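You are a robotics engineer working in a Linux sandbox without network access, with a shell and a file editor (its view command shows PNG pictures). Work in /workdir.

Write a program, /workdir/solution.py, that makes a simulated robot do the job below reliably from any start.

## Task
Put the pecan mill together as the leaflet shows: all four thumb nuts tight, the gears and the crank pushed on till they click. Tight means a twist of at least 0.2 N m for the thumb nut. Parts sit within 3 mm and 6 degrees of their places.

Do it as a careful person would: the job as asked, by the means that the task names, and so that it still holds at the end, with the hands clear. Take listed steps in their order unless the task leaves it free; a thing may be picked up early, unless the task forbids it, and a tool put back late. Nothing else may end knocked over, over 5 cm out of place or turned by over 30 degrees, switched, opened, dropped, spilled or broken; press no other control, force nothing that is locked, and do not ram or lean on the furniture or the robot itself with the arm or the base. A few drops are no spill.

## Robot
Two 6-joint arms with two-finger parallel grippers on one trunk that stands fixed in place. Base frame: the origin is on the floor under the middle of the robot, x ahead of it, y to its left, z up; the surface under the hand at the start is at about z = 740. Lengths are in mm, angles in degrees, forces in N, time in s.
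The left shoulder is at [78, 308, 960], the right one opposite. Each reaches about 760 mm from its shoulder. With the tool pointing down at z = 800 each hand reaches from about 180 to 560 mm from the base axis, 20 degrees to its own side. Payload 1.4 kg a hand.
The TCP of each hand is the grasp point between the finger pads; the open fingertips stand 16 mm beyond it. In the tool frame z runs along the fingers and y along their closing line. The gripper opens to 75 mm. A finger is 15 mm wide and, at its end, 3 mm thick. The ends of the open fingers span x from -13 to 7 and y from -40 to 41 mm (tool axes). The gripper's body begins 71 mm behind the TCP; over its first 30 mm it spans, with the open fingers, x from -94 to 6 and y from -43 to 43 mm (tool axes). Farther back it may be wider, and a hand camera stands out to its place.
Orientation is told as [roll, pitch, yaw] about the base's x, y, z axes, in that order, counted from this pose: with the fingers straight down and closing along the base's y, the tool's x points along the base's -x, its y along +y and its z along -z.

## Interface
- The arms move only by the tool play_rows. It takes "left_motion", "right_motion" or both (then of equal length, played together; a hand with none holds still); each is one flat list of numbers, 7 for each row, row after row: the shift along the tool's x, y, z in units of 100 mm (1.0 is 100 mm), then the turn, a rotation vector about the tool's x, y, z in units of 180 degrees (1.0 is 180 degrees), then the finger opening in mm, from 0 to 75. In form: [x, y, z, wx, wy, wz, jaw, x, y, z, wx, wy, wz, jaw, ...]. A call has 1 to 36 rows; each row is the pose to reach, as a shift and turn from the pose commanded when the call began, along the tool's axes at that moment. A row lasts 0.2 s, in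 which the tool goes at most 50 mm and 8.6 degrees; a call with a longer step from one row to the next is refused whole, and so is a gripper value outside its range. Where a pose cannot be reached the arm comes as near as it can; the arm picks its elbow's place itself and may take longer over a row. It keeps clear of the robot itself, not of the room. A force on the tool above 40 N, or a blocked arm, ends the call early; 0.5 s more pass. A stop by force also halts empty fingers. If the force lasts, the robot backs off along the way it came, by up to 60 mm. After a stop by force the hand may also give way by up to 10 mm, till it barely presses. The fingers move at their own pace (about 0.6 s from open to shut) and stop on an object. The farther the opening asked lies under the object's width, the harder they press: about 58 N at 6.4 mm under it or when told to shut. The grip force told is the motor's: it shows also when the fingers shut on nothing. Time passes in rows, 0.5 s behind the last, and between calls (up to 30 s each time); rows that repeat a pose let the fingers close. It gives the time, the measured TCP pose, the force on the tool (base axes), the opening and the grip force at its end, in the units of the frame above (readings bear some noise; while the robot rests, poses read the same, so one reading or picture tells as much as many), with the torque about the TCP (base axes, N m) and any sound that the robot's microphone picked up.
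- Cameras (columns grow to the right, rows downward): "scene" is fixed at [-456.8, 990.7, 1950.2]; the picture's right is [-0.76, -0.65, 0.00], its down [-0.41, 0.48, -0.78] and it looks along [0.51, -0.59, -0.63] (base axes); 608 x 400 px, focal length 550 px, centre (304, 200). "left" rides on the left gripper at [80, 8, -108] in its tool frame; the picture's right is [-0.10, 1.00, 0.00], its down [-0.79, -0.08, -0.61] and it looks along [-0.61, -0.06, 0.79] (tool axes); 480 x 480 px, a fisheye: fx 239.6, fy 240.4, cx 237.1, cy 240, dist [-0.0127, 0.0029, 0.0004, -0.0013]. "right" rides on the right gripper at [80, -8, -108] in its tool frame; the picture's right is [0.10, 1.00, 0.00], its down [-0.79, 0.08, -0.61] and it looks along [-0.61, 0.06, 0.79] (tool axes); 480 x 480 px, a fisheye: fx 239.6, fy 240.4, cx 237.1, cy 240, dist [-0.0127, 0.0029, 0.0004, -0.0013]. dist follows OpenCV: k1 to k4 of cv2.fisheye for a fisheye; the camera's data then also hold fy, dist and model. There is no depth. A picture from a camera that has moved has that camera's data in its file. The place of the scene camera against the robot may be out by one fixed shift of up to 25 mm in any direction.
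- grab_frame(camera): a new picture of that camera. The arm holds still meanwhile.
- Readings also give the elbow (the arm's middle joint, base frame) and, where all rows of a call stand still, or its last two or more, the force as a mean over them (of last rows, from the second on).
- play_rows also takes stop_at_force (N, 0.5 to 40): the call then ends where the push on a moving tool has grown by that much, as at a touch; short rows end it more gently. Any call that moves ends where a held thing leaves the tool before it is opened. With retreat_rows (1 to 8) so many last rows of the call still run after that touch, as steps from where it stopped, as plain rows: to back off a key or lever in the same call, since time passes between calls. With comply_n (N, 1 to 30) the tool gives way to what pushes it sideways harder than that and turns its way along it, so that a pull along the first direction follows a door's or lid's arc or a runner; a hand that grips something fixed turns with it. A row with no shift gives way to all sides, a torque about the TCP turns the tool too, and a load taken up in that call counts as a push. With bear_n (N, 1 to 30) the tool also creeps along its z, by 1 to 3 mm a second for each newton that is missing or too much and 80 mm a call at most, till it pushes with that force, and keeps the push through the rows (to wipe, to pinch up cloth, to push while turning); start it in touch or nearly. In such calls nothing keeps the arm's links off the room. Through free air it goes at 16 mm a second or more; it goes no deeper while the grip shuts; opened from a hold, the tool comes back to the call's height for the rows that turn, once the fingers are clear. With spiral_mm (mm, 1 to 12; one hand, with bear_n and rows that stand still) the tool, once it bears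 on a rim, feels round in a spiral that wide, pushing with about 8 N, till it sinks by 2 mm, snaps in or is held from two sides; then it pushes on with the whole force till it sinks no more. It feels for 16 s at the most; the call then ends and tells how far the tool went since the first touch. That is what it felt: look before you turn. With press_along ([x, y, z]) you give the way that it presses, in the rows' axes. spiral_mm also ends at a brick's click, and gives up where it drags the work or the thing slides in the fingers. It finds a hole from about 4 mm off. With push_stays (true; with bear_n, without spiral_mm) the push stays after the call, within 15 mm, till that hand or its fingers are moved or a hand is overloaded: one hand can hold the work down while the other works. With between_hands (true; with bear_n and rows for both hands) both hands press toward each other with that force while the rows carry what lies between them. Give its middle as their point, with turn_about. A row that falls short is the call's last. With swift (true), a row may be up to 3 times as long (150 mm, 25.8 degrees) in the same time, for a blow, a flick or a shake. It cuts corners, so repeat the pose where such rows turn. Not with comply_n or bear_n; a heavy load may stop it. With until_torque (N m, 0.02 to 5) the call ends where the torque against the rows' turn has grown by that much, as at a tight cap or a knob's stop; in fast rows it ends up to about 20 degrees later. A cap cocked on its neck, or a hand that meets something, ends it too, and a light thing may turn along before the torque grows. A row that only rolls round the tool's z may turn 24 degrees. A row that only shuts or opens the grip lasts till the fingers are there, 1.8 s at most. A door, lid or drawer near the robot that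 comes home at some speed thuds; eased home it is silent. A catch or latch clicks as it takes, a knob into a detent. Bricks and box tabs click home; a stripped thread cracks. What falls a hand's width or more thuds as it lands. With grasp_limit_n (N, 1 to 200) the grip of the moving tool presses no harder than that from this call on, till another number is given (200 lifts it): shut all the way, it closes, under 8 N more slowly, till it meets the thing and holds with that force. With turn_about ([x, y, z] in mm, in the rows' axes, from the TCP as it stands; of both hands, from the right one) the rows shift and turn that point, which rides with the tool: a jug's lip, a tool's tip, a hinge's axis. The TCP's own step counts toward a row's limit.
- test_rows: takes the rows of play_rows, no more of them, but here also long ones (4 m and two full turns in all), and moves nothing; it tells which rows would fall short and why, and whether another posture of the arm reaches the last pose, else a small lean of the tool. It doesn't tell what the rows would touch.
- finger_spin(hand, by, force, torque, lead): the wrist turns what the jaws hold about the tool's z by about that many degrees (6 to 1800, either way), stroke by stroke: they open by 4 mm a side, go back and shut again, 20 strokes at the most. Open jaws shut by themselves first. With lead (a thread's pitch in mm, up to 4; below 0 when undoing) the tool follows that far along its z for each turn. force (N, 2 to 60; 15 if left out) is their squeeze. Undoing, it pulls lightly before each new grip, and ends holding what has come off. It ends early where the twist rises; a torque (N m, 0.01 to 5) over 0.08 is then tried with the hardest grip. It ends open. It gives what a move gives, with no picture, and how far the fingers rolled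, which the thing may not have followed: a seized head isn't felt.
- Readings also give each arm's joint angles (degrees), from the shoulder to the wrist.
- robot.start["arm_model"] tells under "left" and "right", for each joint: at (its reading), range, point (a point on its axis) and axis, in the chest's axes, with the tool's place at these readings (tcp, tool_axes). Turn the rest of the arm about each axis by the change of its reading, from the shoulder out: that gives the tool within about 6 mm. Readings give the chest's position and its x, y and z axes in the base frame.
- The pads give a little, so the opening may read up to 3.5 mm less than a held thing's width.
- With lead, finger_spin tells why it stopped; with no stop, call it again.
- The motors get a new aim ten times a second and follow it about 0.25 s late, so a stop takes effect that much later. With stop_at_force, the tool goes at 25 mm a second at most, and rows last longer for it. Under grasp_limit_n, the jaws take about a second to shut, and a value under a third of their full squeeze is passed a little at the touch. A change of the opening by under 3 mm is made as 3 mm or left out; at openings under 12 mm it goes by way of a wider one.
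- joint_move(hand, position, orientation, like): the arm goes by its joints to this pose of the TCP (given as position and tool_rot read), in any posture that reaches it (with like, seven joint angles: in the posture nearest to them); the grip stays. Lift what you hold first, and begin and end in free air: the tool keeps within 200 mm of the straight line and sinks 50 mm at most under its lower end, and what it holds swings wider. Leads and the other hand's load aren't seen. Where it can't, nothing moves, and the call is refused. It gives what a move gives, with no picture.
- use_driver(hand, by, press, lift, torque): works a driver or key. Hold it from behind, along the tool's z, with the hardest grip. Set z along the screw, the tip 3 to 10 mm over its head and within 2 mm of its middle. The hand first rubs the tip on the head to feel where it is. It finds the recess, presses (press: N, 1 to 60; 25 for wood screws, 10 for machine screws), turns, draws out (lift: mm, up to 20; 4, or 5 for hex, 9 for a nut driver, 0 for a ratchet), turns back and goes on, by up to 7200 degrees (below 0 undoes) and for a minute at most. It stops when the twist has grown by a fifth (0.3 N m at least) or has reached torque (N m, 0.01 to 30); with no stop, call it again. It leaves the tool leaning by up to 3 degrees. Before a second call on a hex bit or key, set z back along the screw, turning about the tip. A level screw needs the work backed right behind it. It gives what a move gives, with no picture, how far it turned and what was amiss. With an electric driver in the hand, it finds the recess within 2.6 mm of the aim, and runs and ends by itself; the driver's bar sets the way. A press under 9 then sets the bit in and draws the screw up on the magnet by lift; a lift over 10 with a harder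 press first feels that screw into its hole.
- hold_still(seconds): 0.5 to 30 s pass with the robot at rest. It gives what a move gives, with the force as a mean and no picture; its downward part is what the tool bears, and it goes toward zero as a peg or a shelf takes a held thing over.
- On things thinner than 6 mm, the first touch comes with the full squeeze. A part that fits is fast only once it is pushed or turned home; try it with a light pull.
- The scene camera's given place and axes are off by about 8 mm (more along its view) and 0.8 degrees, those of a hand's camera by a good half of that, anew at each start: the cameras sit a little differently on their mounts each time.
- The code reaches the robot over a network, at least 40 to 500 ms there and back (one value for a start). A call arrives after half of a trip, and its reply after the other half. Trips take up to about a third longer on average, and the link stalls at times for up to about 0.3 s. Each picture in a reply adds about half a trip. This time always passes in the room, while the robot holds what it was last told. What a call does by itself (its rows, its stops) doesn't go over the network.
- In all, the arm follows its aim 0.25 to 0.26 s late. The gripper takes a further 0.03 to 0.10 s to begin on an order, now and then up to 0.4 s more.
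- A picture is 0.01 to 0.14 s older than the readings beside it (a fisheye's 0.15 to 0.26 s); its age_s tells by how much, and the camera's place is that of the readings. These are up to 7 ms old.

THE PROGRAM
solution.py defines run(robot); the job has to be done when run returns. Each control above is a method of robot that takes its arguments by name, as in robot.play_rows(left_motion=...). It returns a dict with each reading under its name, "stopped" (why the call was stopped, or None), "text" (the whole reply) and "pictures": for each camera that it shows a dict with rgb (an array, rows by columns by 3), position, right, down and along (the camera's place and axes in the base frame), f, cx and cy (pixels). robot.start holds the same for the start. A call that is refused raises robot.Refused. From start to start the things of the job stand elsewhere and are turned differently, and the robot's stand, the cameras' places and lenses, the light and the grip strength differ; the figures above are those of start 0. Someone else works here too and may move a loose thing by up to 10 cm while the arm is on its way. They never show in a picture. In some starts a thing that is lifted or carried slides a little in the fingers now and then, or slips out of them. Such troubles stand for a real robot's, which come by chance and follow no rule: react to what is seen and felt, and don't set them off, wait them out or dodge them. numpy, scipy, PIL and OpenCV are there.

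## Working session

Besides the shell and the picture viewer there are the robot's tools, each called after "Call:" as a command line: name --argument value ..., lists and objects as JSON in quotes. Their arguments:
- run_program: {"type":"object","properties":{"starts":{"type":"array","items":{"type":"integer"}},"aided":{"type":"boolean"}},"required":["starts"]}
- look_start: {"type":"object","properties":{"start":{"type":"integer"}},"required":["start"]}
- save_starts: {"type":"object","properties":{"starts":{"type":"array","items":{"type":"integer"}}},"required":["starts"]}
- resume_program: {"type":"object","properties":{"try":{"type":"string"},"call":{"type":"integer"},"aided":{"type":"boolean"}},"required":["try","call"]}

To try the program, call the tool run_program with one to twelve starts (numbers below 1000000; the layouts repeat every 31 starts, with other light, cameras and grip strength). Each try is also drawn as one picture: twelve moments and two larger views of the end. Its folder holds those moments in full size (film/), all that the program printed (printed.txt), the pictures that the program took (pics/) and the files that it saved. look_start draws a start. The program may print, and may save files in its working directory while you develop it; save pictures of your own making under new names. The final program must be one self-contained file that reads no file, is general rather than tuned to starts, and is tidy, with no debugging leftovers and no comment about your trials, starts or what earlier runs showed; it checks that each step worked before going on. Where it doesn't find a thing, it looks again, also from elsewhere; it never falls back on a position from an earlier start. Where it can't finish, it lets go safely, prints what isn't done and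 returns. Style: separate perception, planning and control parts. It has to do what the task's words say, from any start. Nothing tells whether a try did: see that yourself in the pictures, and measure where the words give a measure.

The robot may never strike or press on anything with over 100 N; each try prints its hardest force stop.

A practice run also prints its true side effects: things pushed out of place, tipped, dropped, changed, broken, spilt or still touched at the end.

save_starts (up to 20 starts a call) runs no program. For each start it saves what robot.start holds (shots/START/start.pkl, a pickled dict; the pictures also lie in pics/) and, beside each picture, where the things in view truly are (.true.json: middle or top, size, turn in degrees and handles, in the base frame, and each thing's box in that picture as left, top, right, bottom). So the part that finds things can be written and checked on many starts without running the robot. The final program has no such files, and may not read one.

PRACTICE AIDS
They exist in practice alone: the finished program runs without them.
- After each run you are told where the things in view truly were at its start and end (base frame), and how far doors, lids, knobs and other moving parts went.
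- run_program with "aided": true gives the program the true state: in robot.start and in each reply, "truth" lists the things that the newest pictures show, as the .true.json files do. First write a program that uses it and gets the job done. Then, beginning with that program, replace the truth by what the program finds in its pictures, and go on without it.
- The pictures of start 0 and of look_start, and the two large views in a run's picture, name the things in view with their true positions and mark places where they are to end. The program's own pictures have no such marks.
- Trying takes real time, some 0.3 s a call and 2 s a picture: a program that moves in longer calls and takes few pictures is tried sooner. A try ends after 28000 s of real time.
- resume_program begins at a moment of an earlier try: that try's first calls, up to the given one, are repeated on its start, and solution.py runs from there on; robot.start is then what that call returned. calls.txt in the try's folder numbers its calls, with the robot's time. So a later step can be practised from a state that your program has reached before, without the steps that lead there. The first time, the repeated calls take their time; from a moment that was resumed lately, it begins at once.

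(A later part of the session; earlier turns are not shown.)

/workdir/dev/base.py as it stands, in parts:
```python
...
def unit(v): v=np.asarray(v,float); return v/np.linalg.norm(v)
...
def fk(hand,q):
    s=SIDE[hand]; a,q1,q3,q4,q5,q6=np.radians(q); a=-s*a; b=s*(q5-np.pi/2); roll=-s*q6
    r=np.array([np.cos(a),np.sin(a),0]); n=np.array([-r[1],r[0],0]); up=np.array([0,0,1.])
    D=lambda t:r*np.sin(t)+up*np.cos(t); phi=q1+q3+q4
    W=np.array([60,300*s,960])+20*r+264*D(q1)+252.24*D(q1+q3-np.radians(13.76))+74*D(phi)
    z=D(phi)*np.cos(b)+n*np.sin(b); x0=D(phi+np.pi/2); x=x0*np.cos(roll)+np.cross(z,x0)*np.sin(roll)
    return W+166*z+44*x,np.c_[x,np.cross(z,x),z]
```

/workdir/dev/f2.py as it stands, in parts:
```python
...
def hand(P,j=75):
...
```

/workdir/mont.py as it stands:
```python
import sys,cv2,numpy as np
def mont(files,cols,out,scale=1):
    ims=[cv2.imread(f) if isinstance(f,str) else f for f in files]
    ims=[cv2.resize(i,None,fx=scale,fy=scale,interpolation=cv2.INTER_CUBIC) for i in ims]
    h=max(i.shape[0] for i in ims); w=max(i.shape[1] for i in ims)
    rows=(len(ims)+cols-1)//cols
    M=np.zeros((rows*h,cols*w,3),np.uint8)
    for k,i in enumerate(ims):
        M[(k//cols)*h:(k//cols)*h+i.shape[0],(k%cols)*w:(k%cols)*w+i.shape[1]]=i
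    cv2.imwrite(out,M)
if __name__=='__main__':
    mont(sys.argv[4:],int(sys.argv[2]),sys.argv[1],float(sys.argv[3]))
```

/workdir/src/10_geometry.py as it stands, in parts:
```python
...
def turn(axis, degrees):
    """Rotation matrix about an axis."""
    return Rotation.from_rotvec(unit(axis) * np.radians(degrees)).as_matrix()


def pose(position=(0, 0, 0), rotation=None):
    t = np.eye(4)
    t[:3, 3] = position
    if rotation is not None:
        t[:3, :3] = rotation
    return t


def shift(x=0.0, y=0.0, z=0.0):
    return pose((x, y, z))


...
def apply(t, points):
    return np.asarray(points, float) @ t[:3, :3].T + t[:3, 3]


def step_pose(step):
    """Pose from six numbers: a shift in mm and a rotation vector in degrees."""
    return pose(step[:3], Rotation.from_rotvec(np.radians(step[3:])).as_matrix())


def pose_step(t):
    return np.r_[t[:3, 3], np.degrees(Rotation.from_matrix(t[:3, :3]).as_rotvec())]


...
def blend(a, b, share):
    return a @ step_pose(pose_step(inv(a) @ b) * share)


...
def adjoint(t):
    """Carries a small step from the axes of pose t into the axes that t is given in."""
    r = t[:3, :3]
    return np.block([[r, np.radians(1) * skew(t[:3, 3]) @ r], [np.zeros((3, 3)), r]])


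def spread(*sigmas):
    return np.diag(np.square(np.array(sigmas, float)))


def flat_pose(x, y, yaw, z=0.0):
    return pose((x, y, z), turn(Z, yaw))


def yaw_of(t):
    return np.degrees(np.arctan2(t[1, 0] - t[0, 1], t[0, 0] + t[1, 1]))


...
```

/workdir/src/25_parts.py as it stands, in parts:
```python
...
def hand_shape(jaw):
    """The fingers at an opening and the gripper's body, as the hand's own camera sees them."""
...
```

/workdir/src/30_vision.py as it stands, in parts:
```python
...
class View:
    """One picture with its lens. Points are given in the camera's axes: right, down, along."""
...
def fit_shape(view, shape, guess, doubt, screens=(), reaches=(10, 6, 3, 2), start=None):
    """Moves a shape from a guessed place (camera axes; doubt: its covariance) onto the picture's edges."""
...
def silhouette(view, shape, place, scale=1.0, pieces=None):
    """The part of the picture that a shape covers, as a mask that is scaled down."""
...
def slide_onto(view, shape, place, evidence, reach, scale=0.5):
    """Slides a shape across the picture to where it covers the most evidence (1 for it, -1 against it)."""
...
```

View /workdir/v/a.png

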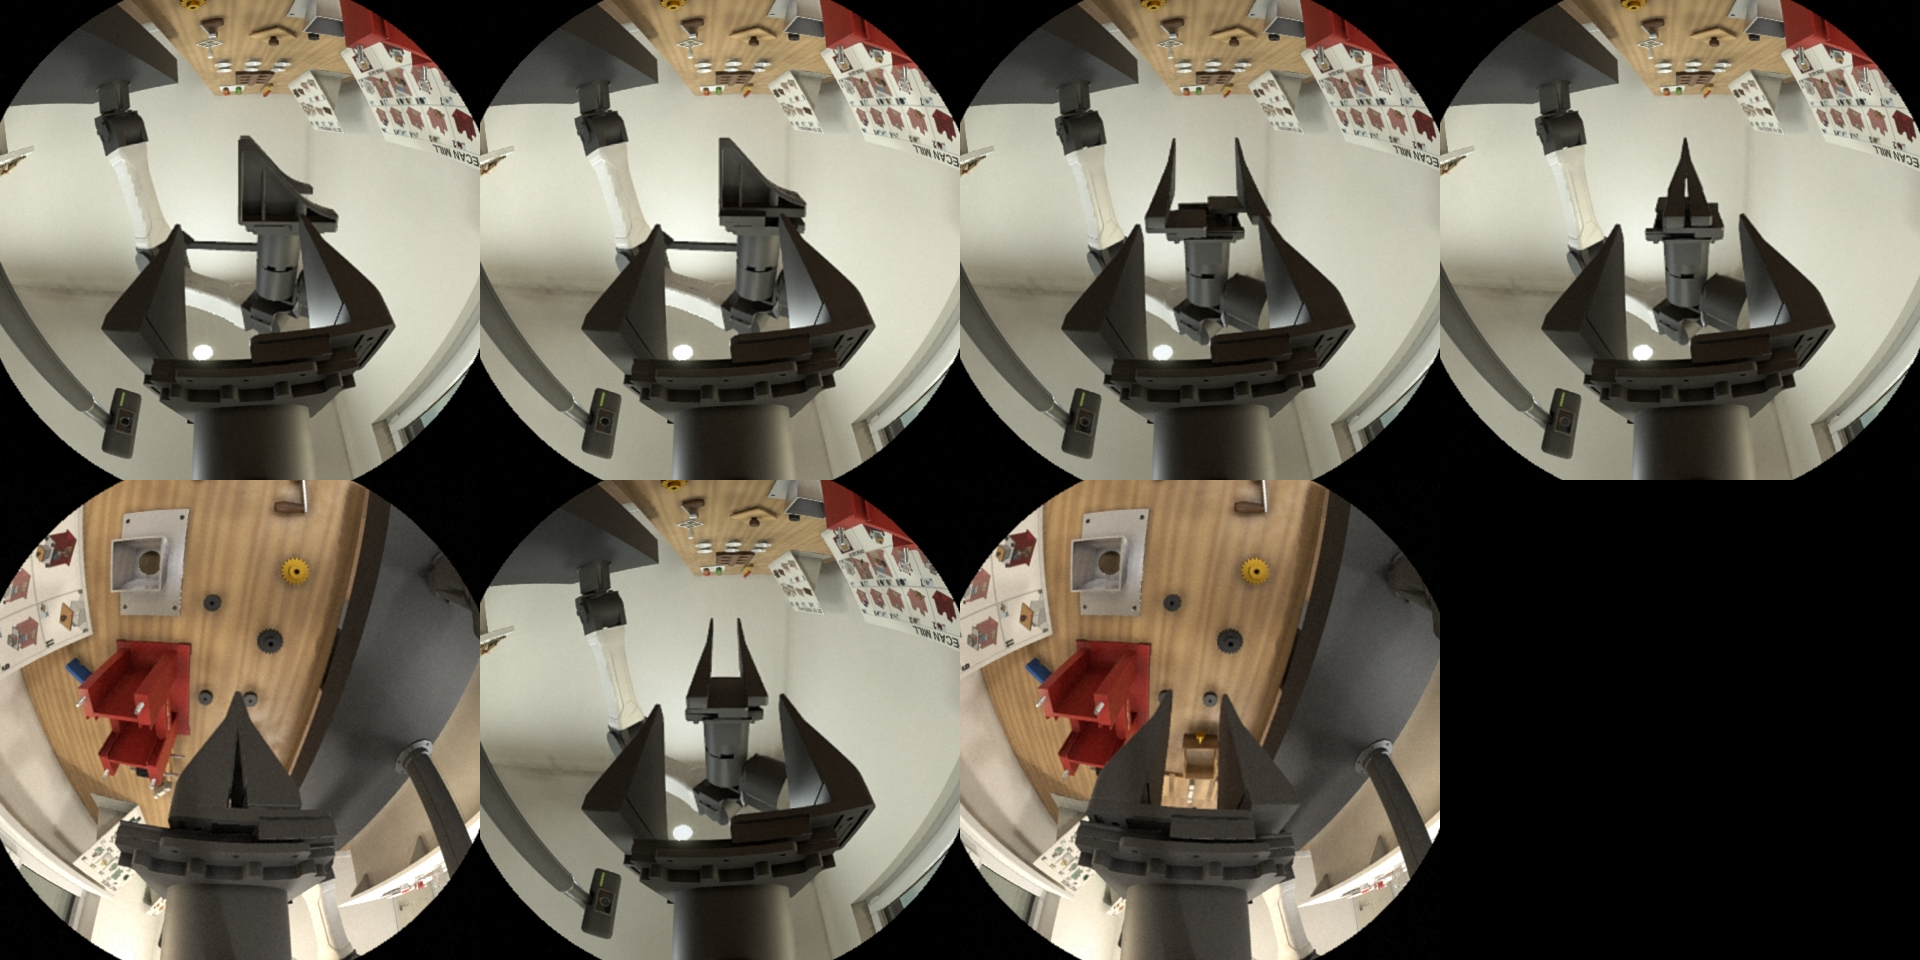

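View /workdir/v/b.png

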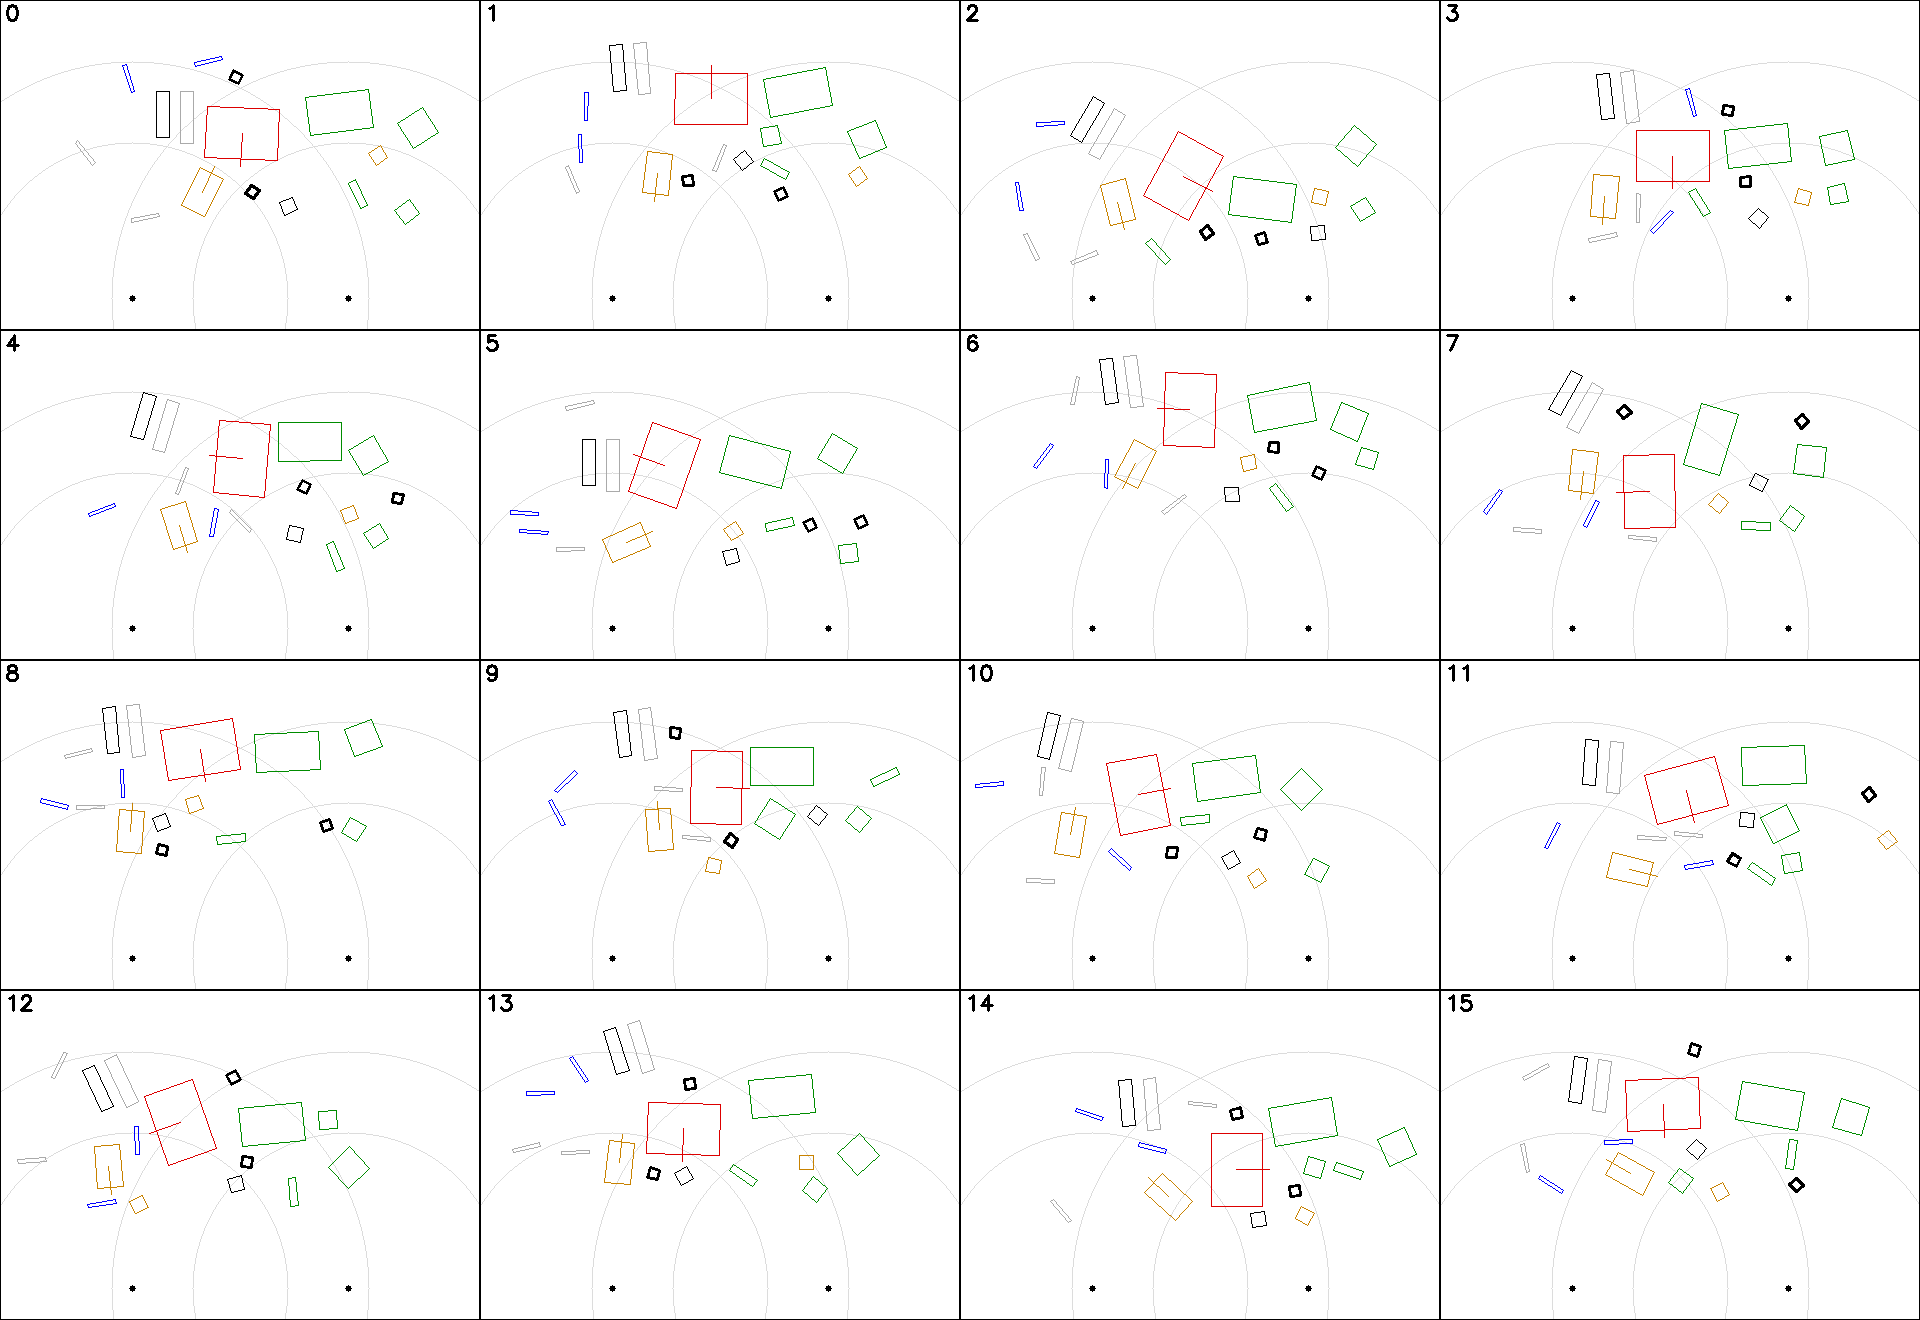

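View /workdir/v/c.png

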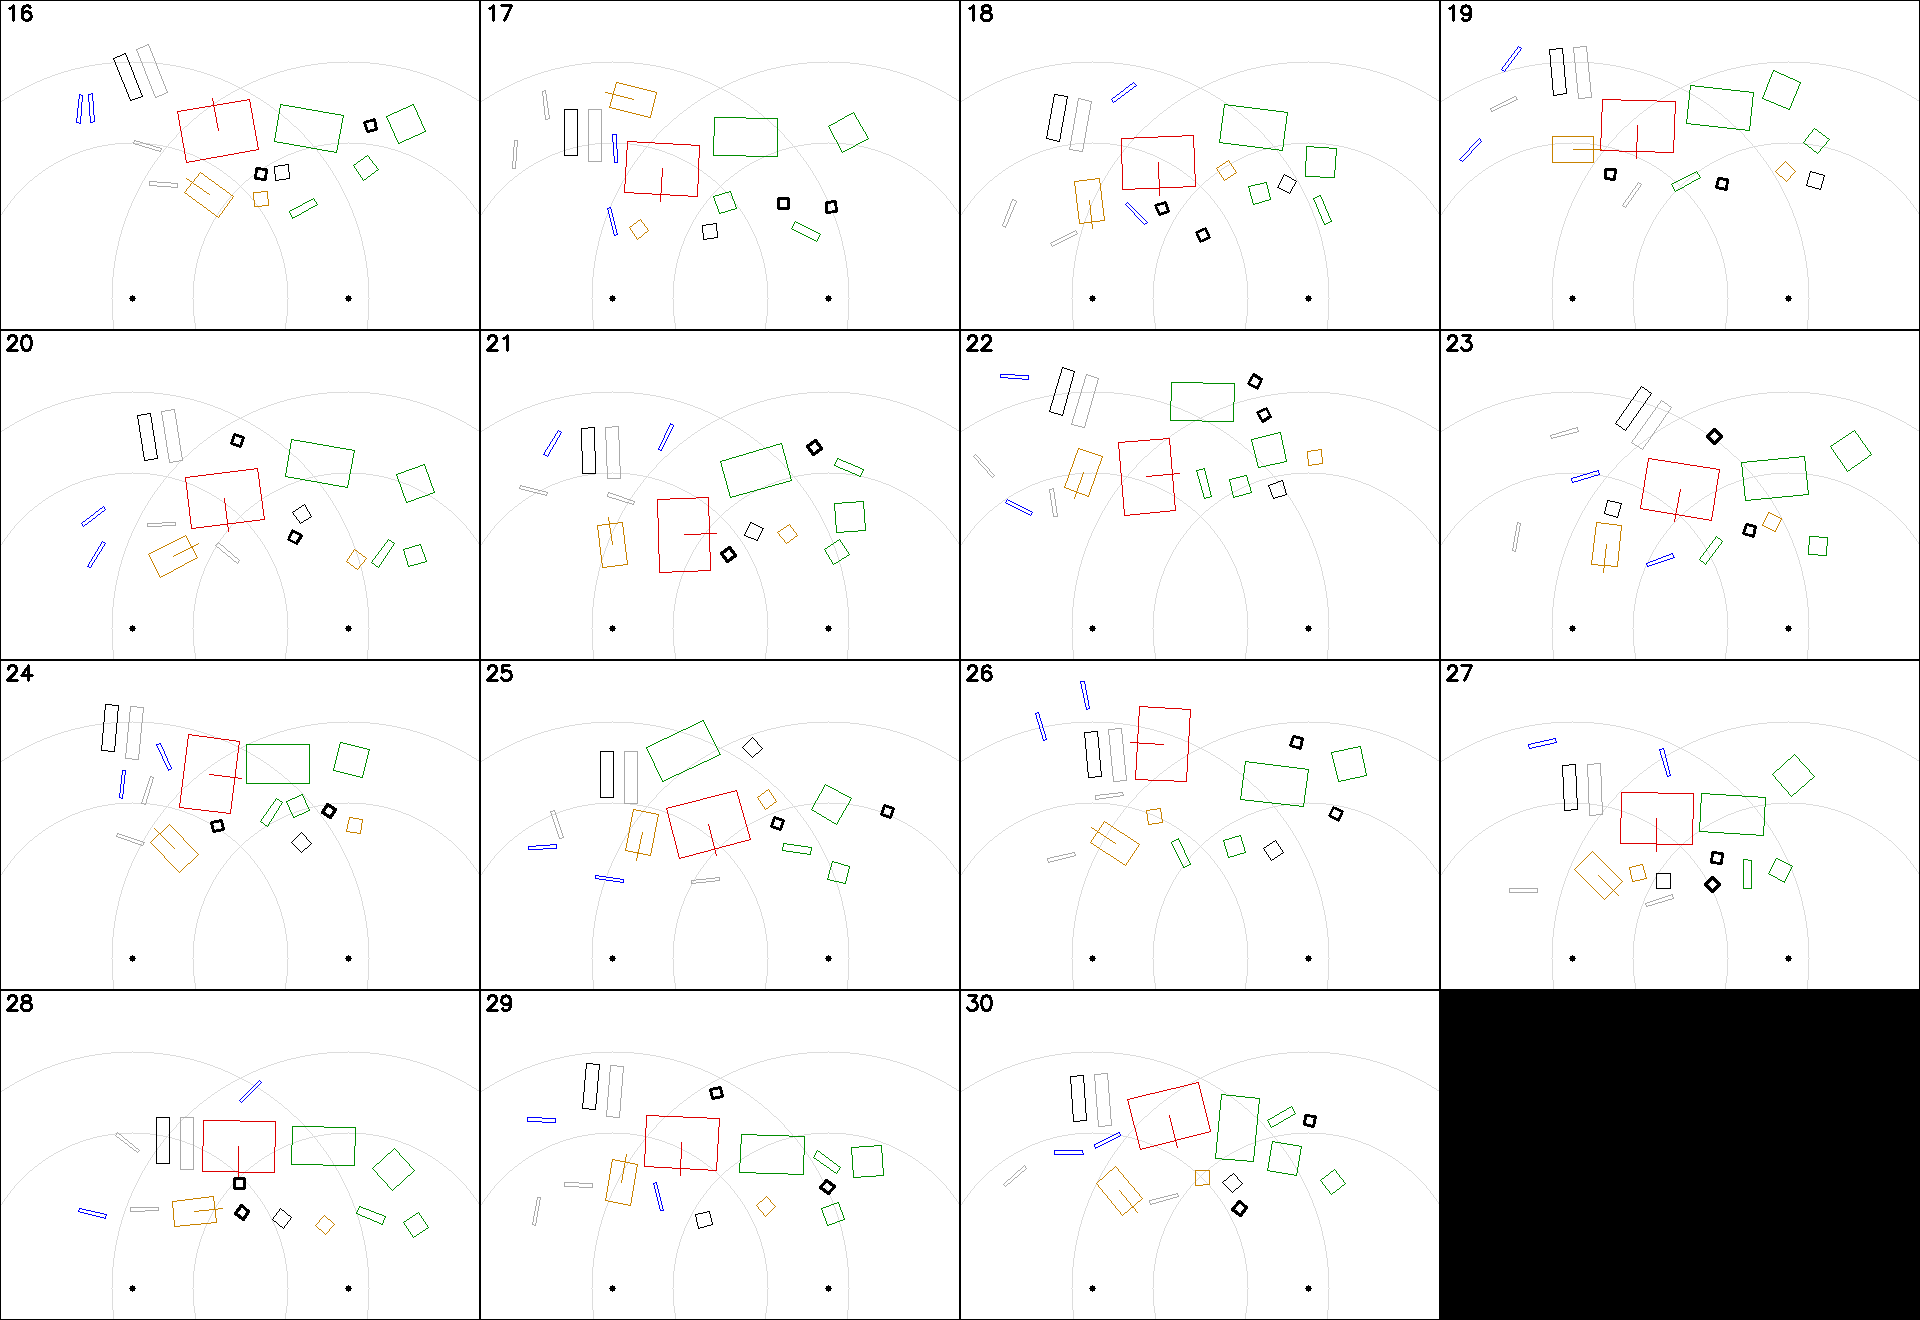

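```bash
cd /workdir && cat > src/40_arms.py <<'E'
# ---------------------------------------------------------------- the arms: kinematics and calibration

SIDES = {"left": 1, "right": -1}
LIMITS = np.array([[-148, 173], [-88, 118], [2, 175], [-88, 88], [2, 178], [-118, 118]], float)
UPPER_ARM, FOREARM, FOREARM_BEND, WRIST, TOOL_OUT, TOOL_ASIDE = 264.0, 252.24, np.radians(13.76), 74.0, 166.0, 44.0


def arm_base(side):
    return np.array([60.0, 300.0 * side, 960.0])


def chain(side, joints):
    """For joint angles: the places of shoulder, elbow, wrist bend and wrist centre, and the tool's pose."""
    swing_, shoulder, elbow, bend, wave, roll = np.moveaxis(np.radians(joints), -1, 0)[..., None]
    out = np.cos(swing_) * X - side * np.sin(swing_) * Y

    def lean(angle):
        return out * np.sin(angle) + Z * np.cos(angle)

    pitch = shoulder + elbow + bend
    links = np.cumsum([arm_base(side) + 20 * out, UPPER_ARM * lean(shoulder),
                       FOREARM * lean(shoulder + elbow - FOREARM_BEND), WRIST * lean(pitch)], axis=0)
    z = lean(pitch) * np.sin(wave) - side * np.cross(Z, out) * np.cos(wave)
    x = lean(pitch + np.pi / 2)
    x = x * np.cos(roll) - side * np.cross(z, x) * np.sin(roll)
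    tool = np.zeros(x.shape[:-1] + (4, 4))
    tool[..., :3, :] = np.stack([x, np.cross(z, x), z, links[3] + TOOL_OUT * z + TOOL_ASIDE * x], axis=-1)
    tool[..., 3, 3] = 1
    return np.moveaxis(links, 0, -2), tool


def solve(side, tool):
    """Joint angles for tool poses; not a number where the arm is too short."""
    x, z = tool[..., :3, 0], tool[..., :3, 2]
    wrist = tool[..., :3, 3] - TOOL_OUT * z - TOOL_ASIDE * x - arm_base(side)
    out = unit(wrist * (1, 1, 0))
    pitch = np.arctan2(np.sum(z * out, -1), z[..., 2]) % (2 * np.pi)
    wave = np.arccos(np.clip(-side * np.sum(z * np.cross(Z, out), -1), -1, 1))
    u, v = np.sum(wrist * out, -1) - 20 - WRIST * np.sin(pitch), wrist[..., 2] - WRIST * np.cos(pitch)
    cosine = (u * u + v * v - UPPER_ARM ** 2 - FOREARM ** 2) / (2 * UPPER_ARM * FOREARM)
    fold = np.arccos(np.where(abs(cosine) <= 1, cosine, np.nan))
    shoulder = np.arctan2(u, v) - np.arctan2(FOREARM * np.sin(fold), UPPER_ARM + FOREARM * np.cos(fold))
    elbow = fold + FOREARM_BEND
    x0 = out * np.cos(pitch)[..., None] - Z * np.sin(pitch)[..., None]
    roll = np.arctan2(np.sum(np.cross(x0, x) * z, -1), np.sum(x0 * x, -1))
    swing_ = np.arctan2(-side * out[..., 1], out[..., 0])
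    return np.degrees(np.stack([swing_, shoulder, elbow, pitch - shoulder - elbow, wave, -side * roll], axis=-1))


def leeway(joints):
    """Degrees left to the nearest joint limit or to the stretched elbow."""
    room = np.minimum(joints - LIMITS[:, 0], LIMITS[:, 1] - joints)
    room[..., 2] = np.minimum(room[..., 2], (joints[..., 2] - 18) / 2)
    return np.nan_to_num(room.min(axis=-1), nan=-99.0)


def jacobian(side, joints):
    """Shift (m) and turn (rad) of the tool, in base axes, for each radian of each joint."""
    tools = chain(side, joints + np.vstack([np.zeros(6), 0.01 * np.eye(6)]))[1]
    turns = Rotation.from_matrix(tools[1:, :3, :3] @ tools[0, :3, :3].T).as_rotvec()
    return np.c_[(tools[1:, :3, 3] - tools[0, :3, 3]) / 1000, turns].T / np.radians(0.01)


class Arm:
    """Where a hand truly is for given readings. Its errors: joint offsets, two sags and a step of the tool."""

    EXPECTED = np.r_[0, -0.3, -1.6, 0, 0, 0, 0.25, 1.4, np.zeros(6)]
    DOUBT = np.r_[1.5, 1.5, 1.5, 2.5, 2.5, 2.5, 0.15, 0.5, 1.0, 0.7, 1.0, 0.2, 0.2, 0.3]

    def __init__(self, side):
        self.side, self.errors, self.mount = side, self.EXPECTED.copy(), np.eye(4)

    @staticmethod
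    def _offsets(joints, errors):
        angles = np.radians(np.cumsum(joints[..., 1:4], axis=-1))
        fore = np.sin(angles[..., 1] - FOREARM_BEND) + 0.5 * np.sin(angles[..., 2]) * np.sin(np.radians(joints[..., 4]))
        offsets = np.zeros(joints.shape) + errors[:6]
        offsets[..., 1] += errors[6] * (1.5 * np.sin(angles[..., 0]) + fore)
        offsets[..., 2] += errors[7] * fore
        return offsets

    def tool(self, joints, errors=None):
        errors = self.errors if errors is None else errors
        return chain(self.side, joints + self._offsets(joints, errors))[1] @ step_pose(errors[8:])

    def joints(self, tool):
        true = solve(self.side, tool @ inv(step_pose(self.errors[8:])))
        return true - self._offsets(true - self._offsets(true, self.errors), self.errors)


def camera_doubt(place, millimetres, degrees):
    """The doubt about a thing's place, in its own axes, that comes from a doubt about the camera's."""
    carry = adjoint(inv(place))
    return carry @ spread(*[millimetres] * 3, *[degrees] * 3) @ carry.T


class Calibration:
    """A Kalman filter over both arms' errors and the mill's place, fed with sightings of the mill."""

    def __init__(self, arms):
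        self.arms = list(arms)
        self.state = np.r_[Arm.EXPECTED, Arm.EXPECTED, 0, 0, 0]
        self.doubt = spread(*Arm.DOUBT, *Arm.DOUBT, 0, 0, 0)

    @property
    def mill(self):
        return flat_pose(*self.state[-3:], TABLE)

    def reset_mill(self, place, millimetres, degrees):
        self.state[-3:] = *place[:2, 3], yaw_of(place)
        self.doubt[-3:], self.doubt[:, -3:] = 0, 0
        self.loosen_mill(millimetres, degrees)

    def loosen_mill(self, millimetres, degrees):
        self.doubt[-3:, -3:] += spread(millimetres, millimetres, degrees)

    def _errors(self, arm, state):
        return state[:-3].reshape(2, -1)[self.arms.index(arm)]

    def _linearise(self, arm, joints, state):
        def seen(s):
            return inv(arm.tool(joints, self._errors(arm, s)) @ arm.mount) @ flat_pose(*s[-3:], TABLE)

        place = seen(state)
        return place, np.array([pose_step(inv(place) @ seen(state + d)) / 0.01 for d in 0.01 * np.eye(len(state))]).T

    def expect(self, arm, joints):
        """Where the mill should show for a hand's camera, and the doubt about it."""
        place, rates = self._linearise(arm, joints, self.state)
        return place, rates @ self.doubt @ rates.T + camera_doubt(place, 0.8, 0.2)

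    def learn(self, arm, joints, fit):
        noise = np.linalg.inv(fit.info + 1e-3 * np.eye(6)) + camera_doubt(fit.place, 0.8, 0.2)
        state = self.state
        for _ in range(2):
            place, rates = self._linearise(arm, joints, state)
            miss = pose_step(inv(place) @ fit.place) + rates @ (state - self.state)
            weight = np.linalg.inv(rates @ self.doubt @ rates.T + noise)
            gain = self.doubt @ rates.T @ weight * min(1.0, 15 / (miss @ weight @ miss))
            state = self.state + gain @ miss
        self.state, self.doubt = state, self.doubt - gain @ rates @ self.doubt
        for each in self.arms:
            each.errors = self._errors(each, state).copy()
E
cat > src/60_control.py <<'E'
# ---------------------------------------------------------------- control

STIFFNESS = np.array([80.0, 80.0, 80.0, 10.0, 10.0, 10.0])  # N m a radian
SHAKE = np.array([0.45, 1.0, -1.0, 1.0, 0.8, 0.8])  # degrees that free the joints from their friction
OPEN = 75.0


class Hand:
    """One arm's link to the robot. Poses are true ones; `aim` is what the soft joints were last told."""

    def __init__(self, robot, name):
        self.robot, self.name, self.arm = robot, name, Arm(SIDES[name])
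        self.side, self.reply, self.jaw = self.arm.side, robot.start, OPEN
        self.aim, self.goal, self.bias = self.joints, self.joints, np.zeros(6)
        self.told_mount = inv(self.read_pose) @ View(robot.start["pictures"][name]).told
        self.arm.mount = self.told_mount

    def read(self, what):
        return np.array(self.reply[f"{self.name}_{what}"], float)

    @property
    def read_pose(self):
        rotation = Rotation.from_euler("xyz", self.read("tool_rot"), degrees=True).as_matrix()
        return pose(self.read("position"), rotation * (-1, 1, -1))

    @property
    def joints(self):
        told = np.delete(self.read("joint angles"), 2)
        return told + np.clip(np.nan_to_num(solve(self.side, self.read_pose) - told), -0.05, 0.05)

    @property
    def tool(self):
        return self.arm.tool(self.joints)

    @property
    def width(self):
        return float(self.read("grip_width"))

    def rows(self, aims, jaws):
        here = inv(chain(self.side, self.aim)[1])
        steps = [pose_step(here @ tool) for tool in chain(self.side, np.array(aims))[1]]
        return np.c_[np.array(steps) / (100, 100, 100, 180, 180, 180), jaws].ravel().tolist()

    def fine_steps(self, aims, millimetres=45.0, degrees=8.0):
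        """The same way through joint space in steps that a row can take."""
        fine, last = [], self.aim
        for aim in aims:
            for count in range(1, 200):
                way = last + np.linspace(0, 1, count + 1)[:, None] * (aim - last)
                tools = chain(self.side, way)[1]
                far, wide = np.max([gap(a, b) for a, b in zip(tools, tools[1:])], axis=0)
                if far < millimetres and wide < degrees:
                    break
            fine += list(way[1:])
            last = aim
        return fine

    def play(self, aims, jaw=None, **options):
        """Runs through joint aims, one a row; False if the robot stopped on the way."""
        self.jaw = self.jaw if jaw is None else float(np.clip(jaw, 0, OPEN))
        aims = self.fine_steps(np.clip(aims, LIMITS[:, 0], LIMITS[:, 1]))
        for k in range(0, len(aims), 36):
            part = aims[k:k + 36]
            motion = {f"{self.name}_motion": self.rows(part, [self.jaw] * len(part))}
            self.reply, self.aim = self.robot.play_rows(**motion, **options), part[-1]
            if self.reply["stopped"] or "out of reach" in self.reply["text"]:
                self.aim = self.goal = self.joints
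                return False
        return True

    def travel(self, waypoints, jaw=None):
        """Goes through joint waypoints, slowing down at the end."""
        way = self.fine_steps(np.array(waypoints) + self.bias, 35, 7)
        before = way[-2] if len(way) > 1 else self.aim
        self.goal = np.array(waypoints[-1])
        return self.play(way[:-1] + [before + (way[-1] - before) * s for s in (0.6, 0.9, 1.0)], jaw)

    def settle(self, tool=None, rounds=2):
        """Shakes the joints ever less about the goal, so that friction leaves them on it."""
        self.goal = self.goal if tool is None else self.arm.joints(tool)
        shakes = np.repeat([1.3, -1.1, 0.9, -0.7, 0.5, -0.3], 2)
        for _ in range(rounds):
            if not self.play([self.goal + self.bias + SHAKE * s for s in (*shakes, 0, 0)]):
                return False
            miss = self.goal - self.joints
            self.bias = self.bias + 0.8 * miss
            if gap(self.arm.tool(self.goal), self.tool)[0] < 1.0:
                break
        return True

    def give(self, joints, force):
        """How far the joints must be told beyond their place to push with a force (N, base axes)."""
        return np.degrees(jacobian(self.side, joints)[:3].T @ force / STIFFNESS)

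    def glide(self, tool, pace=4.0, shake=0.7, force=(0, 0, 0), jaw=None):
        """Moves the tool straight to a pose, so many mm a row, with a tremble against the joints' friction."""
        start = self.arm.tool(self.goal)
        far, wide = gap(start, tool)
        count = int(max(far / pace, 2 * wide / pace)) + 1
        way = self.arm.joints(np.array([blend(start, tool, s) for s in np.linspace(0, 1, count + 1)[1:]]))
        push = self.give(way[-1], np.array(force, float))
        aims = [q + self.bias + push + shake * SHAKE * (-1) ** k for k, q in enumerate([*way, way[-1], way[-1]])]
        self.goal = way[-1]
        return self.play(aims + [way[-1] + self.bias + push], jaw)

    def grip(self, jaw, **options):
        return self.play([self.aim] * 2, jaw, **options)

    def look(self):
        view = View(self.robot.grab_frame(camera=self.name)["pictures"][self.name])
        view.joints = solve(self.side, view.told @ inv(self.told_mount))
        view.hand = (hand_shape(round(self.width)), inv(self.arm.mount), 1.5)
        return view
E
cat > dev/x.py <<'E'
# helpers for experiments (appended after src)
import pickle,time
np.set_printoptions(precision=2,suppress=True,linewidth=200)
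def R_(roll,pitch,yaw): return Rotation.from_euler('xyz',[roll,pitch,yaw],degrees=True).as_matrix()*(-1,1,-1)
def redness(v):
    r,g,b=np.moveaxis(v.rgb,2,0); return np.clip(((r-g)/(r+g+12)-0.25)*10,-1,1).astype(np.float32)
def lookpose(target,dist,pitch,yaw,roll=0,off=18):
    R=R_(roll,pitch,yaw); d=R@np.array([-np.sin(np.radians(off)),0,np.cos(np.radians(off))])
    return pose(np.array(target)-d*dist-R@np.array([80,0,-108.]),R)
def mountfit(hand,pic):
    v=View(pic); g=inv(hand.told_mount); f=fit_shape(v,hand_shape(75),g,camera_doubt(g,3.5,.3),reaches=(14,10,6,3,2)); hand.arm.mount=inv(f.place); return f.score
def seemill(cal,hand,screens=(),v=None,learn=True):
    v=v or hand.look(); g,d=cal.expect(hand.arm,v.joints); sc=[v.hand,*screens]
    ev=redness(v); ev[cv2.dilate(silhouette(v,*v.hand[:2]),np.ones((3,3)))>0]=0
    best=fit_shape(v,FRAME,g,d*4,sc,reaches=(8,5,3,2,2))
    if best.score<.55:
      for roll in (0,-4,4):
        p,_=slide_onto(v,FRAME,pose(rotation=turn(g[:3,3],roll))@g,ev,50)
        f=fit_shape(v,FRAME,g,d*4,sc,reaches=(12,8,5,3,2,2),start=p)
        if f.score>best.score: best=f
    print('mill',hand.name,round(best.score,2),best.count,pose_step(inv(g)@best.place))
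    if learn and best.score>.45: cal.learn(hand.arm,v.joints,best)
    return v,hand.arm.tool(v.joints)@hand.arm.mount@best.place
def odd(h): return [l for l in h.reply['text'].split('\n') if not l.startswith(('left_','right_','time','chest')) and 'joints allow' not in l]
def rep(h,tag=''):
    print(tag,h.name,h.reply['time'],'off',h.tool[:3,3]-h.arm.tool(h.goal)[:3,3],'dq',h.aim-h.joints,'F',h.reply.get(h.name+'_mean force',h.read('force')),h.read('wrist_torque'),'w',h.width,h.read('gripper_force'),*odd(h))
def goto(h,T,jaw=None):
    q=h.arm.joints(T); assert leeway(q)>1,q
    if not h.travel([q],jaw): rep(h,'STOP')
def truth(robot,name=None):
    t=robot.grab_frame(camera='scene')['truth']; t=t['things'] if isinstance(t,dict) else t
    return [x for x in t if name is None or name in x['name']]
def setup(robot,W):
    L,R=Hand(robot,'left'),Hand(robot,'right'); cal=Calibration([L.arm,R.arm]); cal.reset_mill(W,1,.5)
    for h in (L,R): print(mountfit(h,robot.start['pictures'][h.name])); h.park=h.arm.joints(pose((250,480*h.side,1000),R_(0,0,30*h.side))); h.travel([h.park])
    for h in (L,R):
        for dist,pitch,yaw,roll in ((330,-35,40,0),(270,-10,0,15),(270,-15,85,-10),(250,-25,35,0)):
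            T=lookpose(W[:3,3]+(0,0,90),dist,pitch,-yaw*h.side,roll*h.side)
            if leeway(h.arm.joints(T))>3: goto(h,T); h.play([h.aim]); seemill(cal,h)
        h.travel([h.park]); print(h.arm.errors)
    return L,R,cal
E
cat > dev/e5.py <<'E'
def run(robot):
    W=flat_pose(454,3,-91,740)@shift(0,6,0)
    L,R,cal=setup(robot,W); h=R
    G=pose(apply(W,(47,8,TOP-14)),W[:3,:3]@turn(Z,90)@R_(0,-15,0))
    goto(h,shift(z=80)@G,40); h.settle(); rep(h); v,W=seemill(cal,h)
    G=pose(apply(W,(47,8,TOP-14)),W[:3,:3]@turn(Z,90)@R_(0,-15,0))
    h.glide(G,8); rep(h,'down'); h.look(); h.grip(0); rep(h,'grip'); h.look()
    for f in (3,6,9,12,15,18,22):
        h.glide(G,force=(0,0,f)); h.play([h.aim]*3); rep(h,f'up {f}'); print(truth(robot,'frame'))
        if (h.tool-G)[2,3]>12: break
    h.look()
    h.glide(G); rep(h,'rest')
    for f in (3,6,9,12,15,18):
        h.glide(G,force=(-f,0,0)); h.play([h.aim]*3); rep(h,f'pull {f}'); print(truth(robot,'frame'))
        if (h.tool-G)[0,3]<-12: break
    h.glide(G); h.grip(40); h.glide(shift(z=80)@G,10)
E
cat > mk.sh <<'E'
#!/bin/bash
# usage: mk.sh [dev files...]  -> solution.py
cd /workdir; (for f in src/*.py; do cat $f; echo; echo; done; for f in "$@"; do cat dev/$f.py; echo; done) | python3 -c "import sys;print(sys.stdin.read().rstrip())" > solution.py; python3 -m py_compile solution.py
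E
chmod +x mk.sh; ./mk.sh x e5; python3 - <<'E'
import sys; sys.path.insert(0,'/workdir/dev')
from lib import *
import base
for s,h in ((1,'left'),(-1,'right')):
    q=np.array([20,30,100,40,70,33.]); print(abs(chain(s,q)[1]-pose(*base.fk(h,q))).max(),solve(s,chain(s,q)[1]))
    a=Arm(s); print(a.joints(a.tool(q)), a.joints(a.tool(np.array([q,q+1]))), leeway(q))
E
```

```text
1.3877787807814457e-17 [ 20.  30. 100.  40.  70.  33.]
[ 20.  30. 100.  40.  70.  33.] [[ 20.  30. 100.  40.  70.  33.]
 [ 21.  31. 101.  41.  71.  34.]] 41.0
1.3877787807814457e-17 [ 20.  30. 100.  40.  70.  33.]
[ 20.  30. 100.  40.  70.  33.] [[ 20.  30. 100.  40.  70.  33.]
 [ 21.  31. 101.  41.  71.  34.]] 41.0
```

Call:
run_program --starts '[28]' --aided true

```text
start 28: the program ran to its end; ended at 98 s after 68 calls; force stops 0; side effects: none; picture: runs/011_start28/film.png
truly, at the start (base frame, mm): mill frame middle [454.0, 3.0, 824.0], turned -91.0 degrees; catch box middle [273.0, 127.0, 762.0], turned 6.0 degrees; white bearing middle [465.0, 313.0, 752.0], turned -129.0 degrees; blue bearing middle [269.0, 410.0, 757.0], turned 76.0 degrees; white bearing middle [280.0, 265.0, 758.0], turned -90.0 degrees; blue bearing middle [607.0, -29.0, 757.0], turned 135.0 degrees; black roller middle [471.0, 215.0, 769.0], turned -90.0 degrees; silver roller middle [463.0, 147.0, 769.0], turned -90.0 degrees; hopper middle [455.0, -232.0, 770.0], turned -91.0 degrees; finger guard middle [237.0, -489.0, 762.0], turned 124.0 degrees; hopper lid middle [390.0, -427.0, 758.0], turned 43.0 degrees; black gear middle [254.0, -117.0, 750.0], turned 52.0 degrees; brass gear middle [236.0, -236.0, 750.0], turned 139.0 degrees; crank middle [263.0, -364.0, 751.0],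 turned 158.0 degrees; thumb nut middle [352.0, 1.0, 748.0], turned 179.0 degrees; thumb nut middle [271.0, -6.0, 748.0], turned -37.0 degrees
truly, at the end (base frame, mm): mill frame middle [447.0, 1.0, 824.0], turned -93.0 degrees; catch box middle [273.0, 127.0, 762.0], turned 6.0 degrees; white bearing middle [465.0, 313.0, 752.0], turned -129.0 degrees; blue bearing middle [269.0, 410.0, 757.0], turned 76.0 degrees; blue bearing middle [607.0, -29.0, 757.0], turned 135.0 degrees; black roller middle [471.0, 215.0, 769.0], turned -90.0 degrees; silver roller middle [463.0, 147.0, 769.0], turned -90.0 degrees; hopper middle [455.0, -232.0, 770.0], turned -91.0 degrees; finger guard middle [237.0, -489.0, 762.0], turned 124.0 degrees; hopper lid middle [390.0, -427.0, 758.0], turned 43.0 degrees; black gear middle [254.0, -117.0, 750.0], turned 52.0 degrees; brass gear middle [236.0, -236.0, 750.0], turned 139.0 degrees; crank middle [263.0, -364.0, 751.0], turned 158.0 degrees; thumb nut middle [352.0, 1.0, 748.0], turned 179.0 degrees; thumb nut middle [271.0, -6.0, 748.0], turned -37.0 degrees; thumb nut middle [351.0, -171.0, 748.0], turned -65.0 degrees
6
[{'name': 'mill frame', 'centre': [454.0, 3.0, 824.0], 'size': [202.0, 142.0, 169.0], 'yaw': -91.0, 'tilt': 0, 'foot_top_z': [740.0, 909.0]}]
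up 18 right 68.6 off [0.28 0.81 4.9 ] dq [-0.13 -5.66 -3.42 -1.72 -0.39 -0.21] F [0.52, 0.61, -16.61] [-0.13  0.1  -0.02] w 5.9 58.0
[{'name': 'mill frame', 'centre': [454.0, 3.0, 825.0], 'size': [202.0, 142.0, 169.0], 'yaw': -91.0, 'tilt': 0, 'foot_top_z': [740.0, 909.0]}]
up 22 right 71.6 off [0.63 0.52 5.65] dq [-0.03 -6.96 -4.07 -2.14 -0.3  -0.21] F [-0.31, 0.86, -19.08] [-0.38  0.08 -0.09] w 5.9 58.6
[{'name': 'mill frame', 'centre': [454.0, 3.0, 825.0], 'size': [202.0, 142.0, 169.0], 'yaw': -91.0, 'tilt': 0, 'foot_top_z': [740.0, 910.0]}]
rest right 74.0 off [-0.23 -0.92  1.78] dq [ 0.01 -0.08 -0.02 -0.48 -0.17 -0.2 ] F [-1.9 -1.5  0. ] [ 0.02 -0.01 -0.05] w 5.9 57.7
pull 3 right 76.7 off [-2.51  1.22  2.07] dq [ 0.24  0.16  0.38  2.97 -1.54 -0.16] F [1.99, 0.43, 0.13] [ 0.01 -0.14  0.  ] w 5.9 56.9
[{'name': 'mill frame', 'centre': [454.0, 3.0, 824.0], 'size': [202.0, 142.0, 169.0], 'yaw': -91.0, 'tilt': 0, 'foot_top_z': [740.0, 909.0]}]
pull 6 right 79.7 off [-4.69  0.82  1.7 ] dq [ 0.71  0.14  1.1   5.85 -3.   -0.23] F [2.81, -1.01, -0.09] [ 0.13 -0.46 -0.03] w 5.9 57.7
[{'name': 'mill frame', 'centre': [454.0, 3.0, 824.0], 'size': [202.0, 142.0, 169.0], 'yaw': -91.0, 'tilt': 0, 'foot_top_z': [740.0, 909.0]}]
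pull 9 right 82.7 off [-5.28  0.35  1.75] dq [ 1.29  0.33  1.53  9.3  -4.42 -0.14] F [5.39, -0.59, 0.1] [ 0.09 -0.46 -0.03] w 5.9 57.5
[{'name': 'mill frame', 'centre': [454.0, 3.0, 824.0], 'size': [202.0, 142.0, 169.0], 'yaw': -91.0, 'tilt': 0, 'foot_top_z': [740.0, 909.0]}]
pull 12 right 85.7 off [-6.24  0.44  1.59] dq [ 1.8   0.47  2.01 12.7  -5.83 -0.12] F [9.43, -0.41, 0.03] [ 0.05 -0.3   0.01] w 5.9 57.7
[{'name': 'mill frame', 'centre': [454.0, 3.0, 824.0], 'size': [202.0, 142.0, 169.0], 'yaw': -91.0, 'tilt': 0, 'foot_top_z': [740.0, 909.0]}]
pull 15 right 88.7 off [-7.37  0.49  1.93] dq [ 2.27  0.67  2.49 16.03 -7.34 -0.24] F [12.51, -0.27, 0.67] [ 0.09 -0.38 -0.01] w 5.9 57.8
[{'name': 'mill frame', 'centre': [454.0, 3.0, 824.0], 'size': [202.0, 142.0, 169.0], 'yaw': -91.0, 'tilt': 0, 'foot_top_z': [740.0, 909.0]}]
pull 18 right 91.7 off [-16.47  -2.33   1.93] dq [ 2.9   1.11  2.47 17.65 -8.26 -2.38] F [12.77, -1.1, 0.93] [ 0.31 -0.49 -0.34] w 5.9 58.1
[{'name': 'mill frame', 'centre': [447.0, 1.0, 824.0], 'size': [202.0, 142.0, 169.0], 'yaw': -93.0, 'tilt': 0, 'foot_top_z': [740.0, 909.0]}]
```

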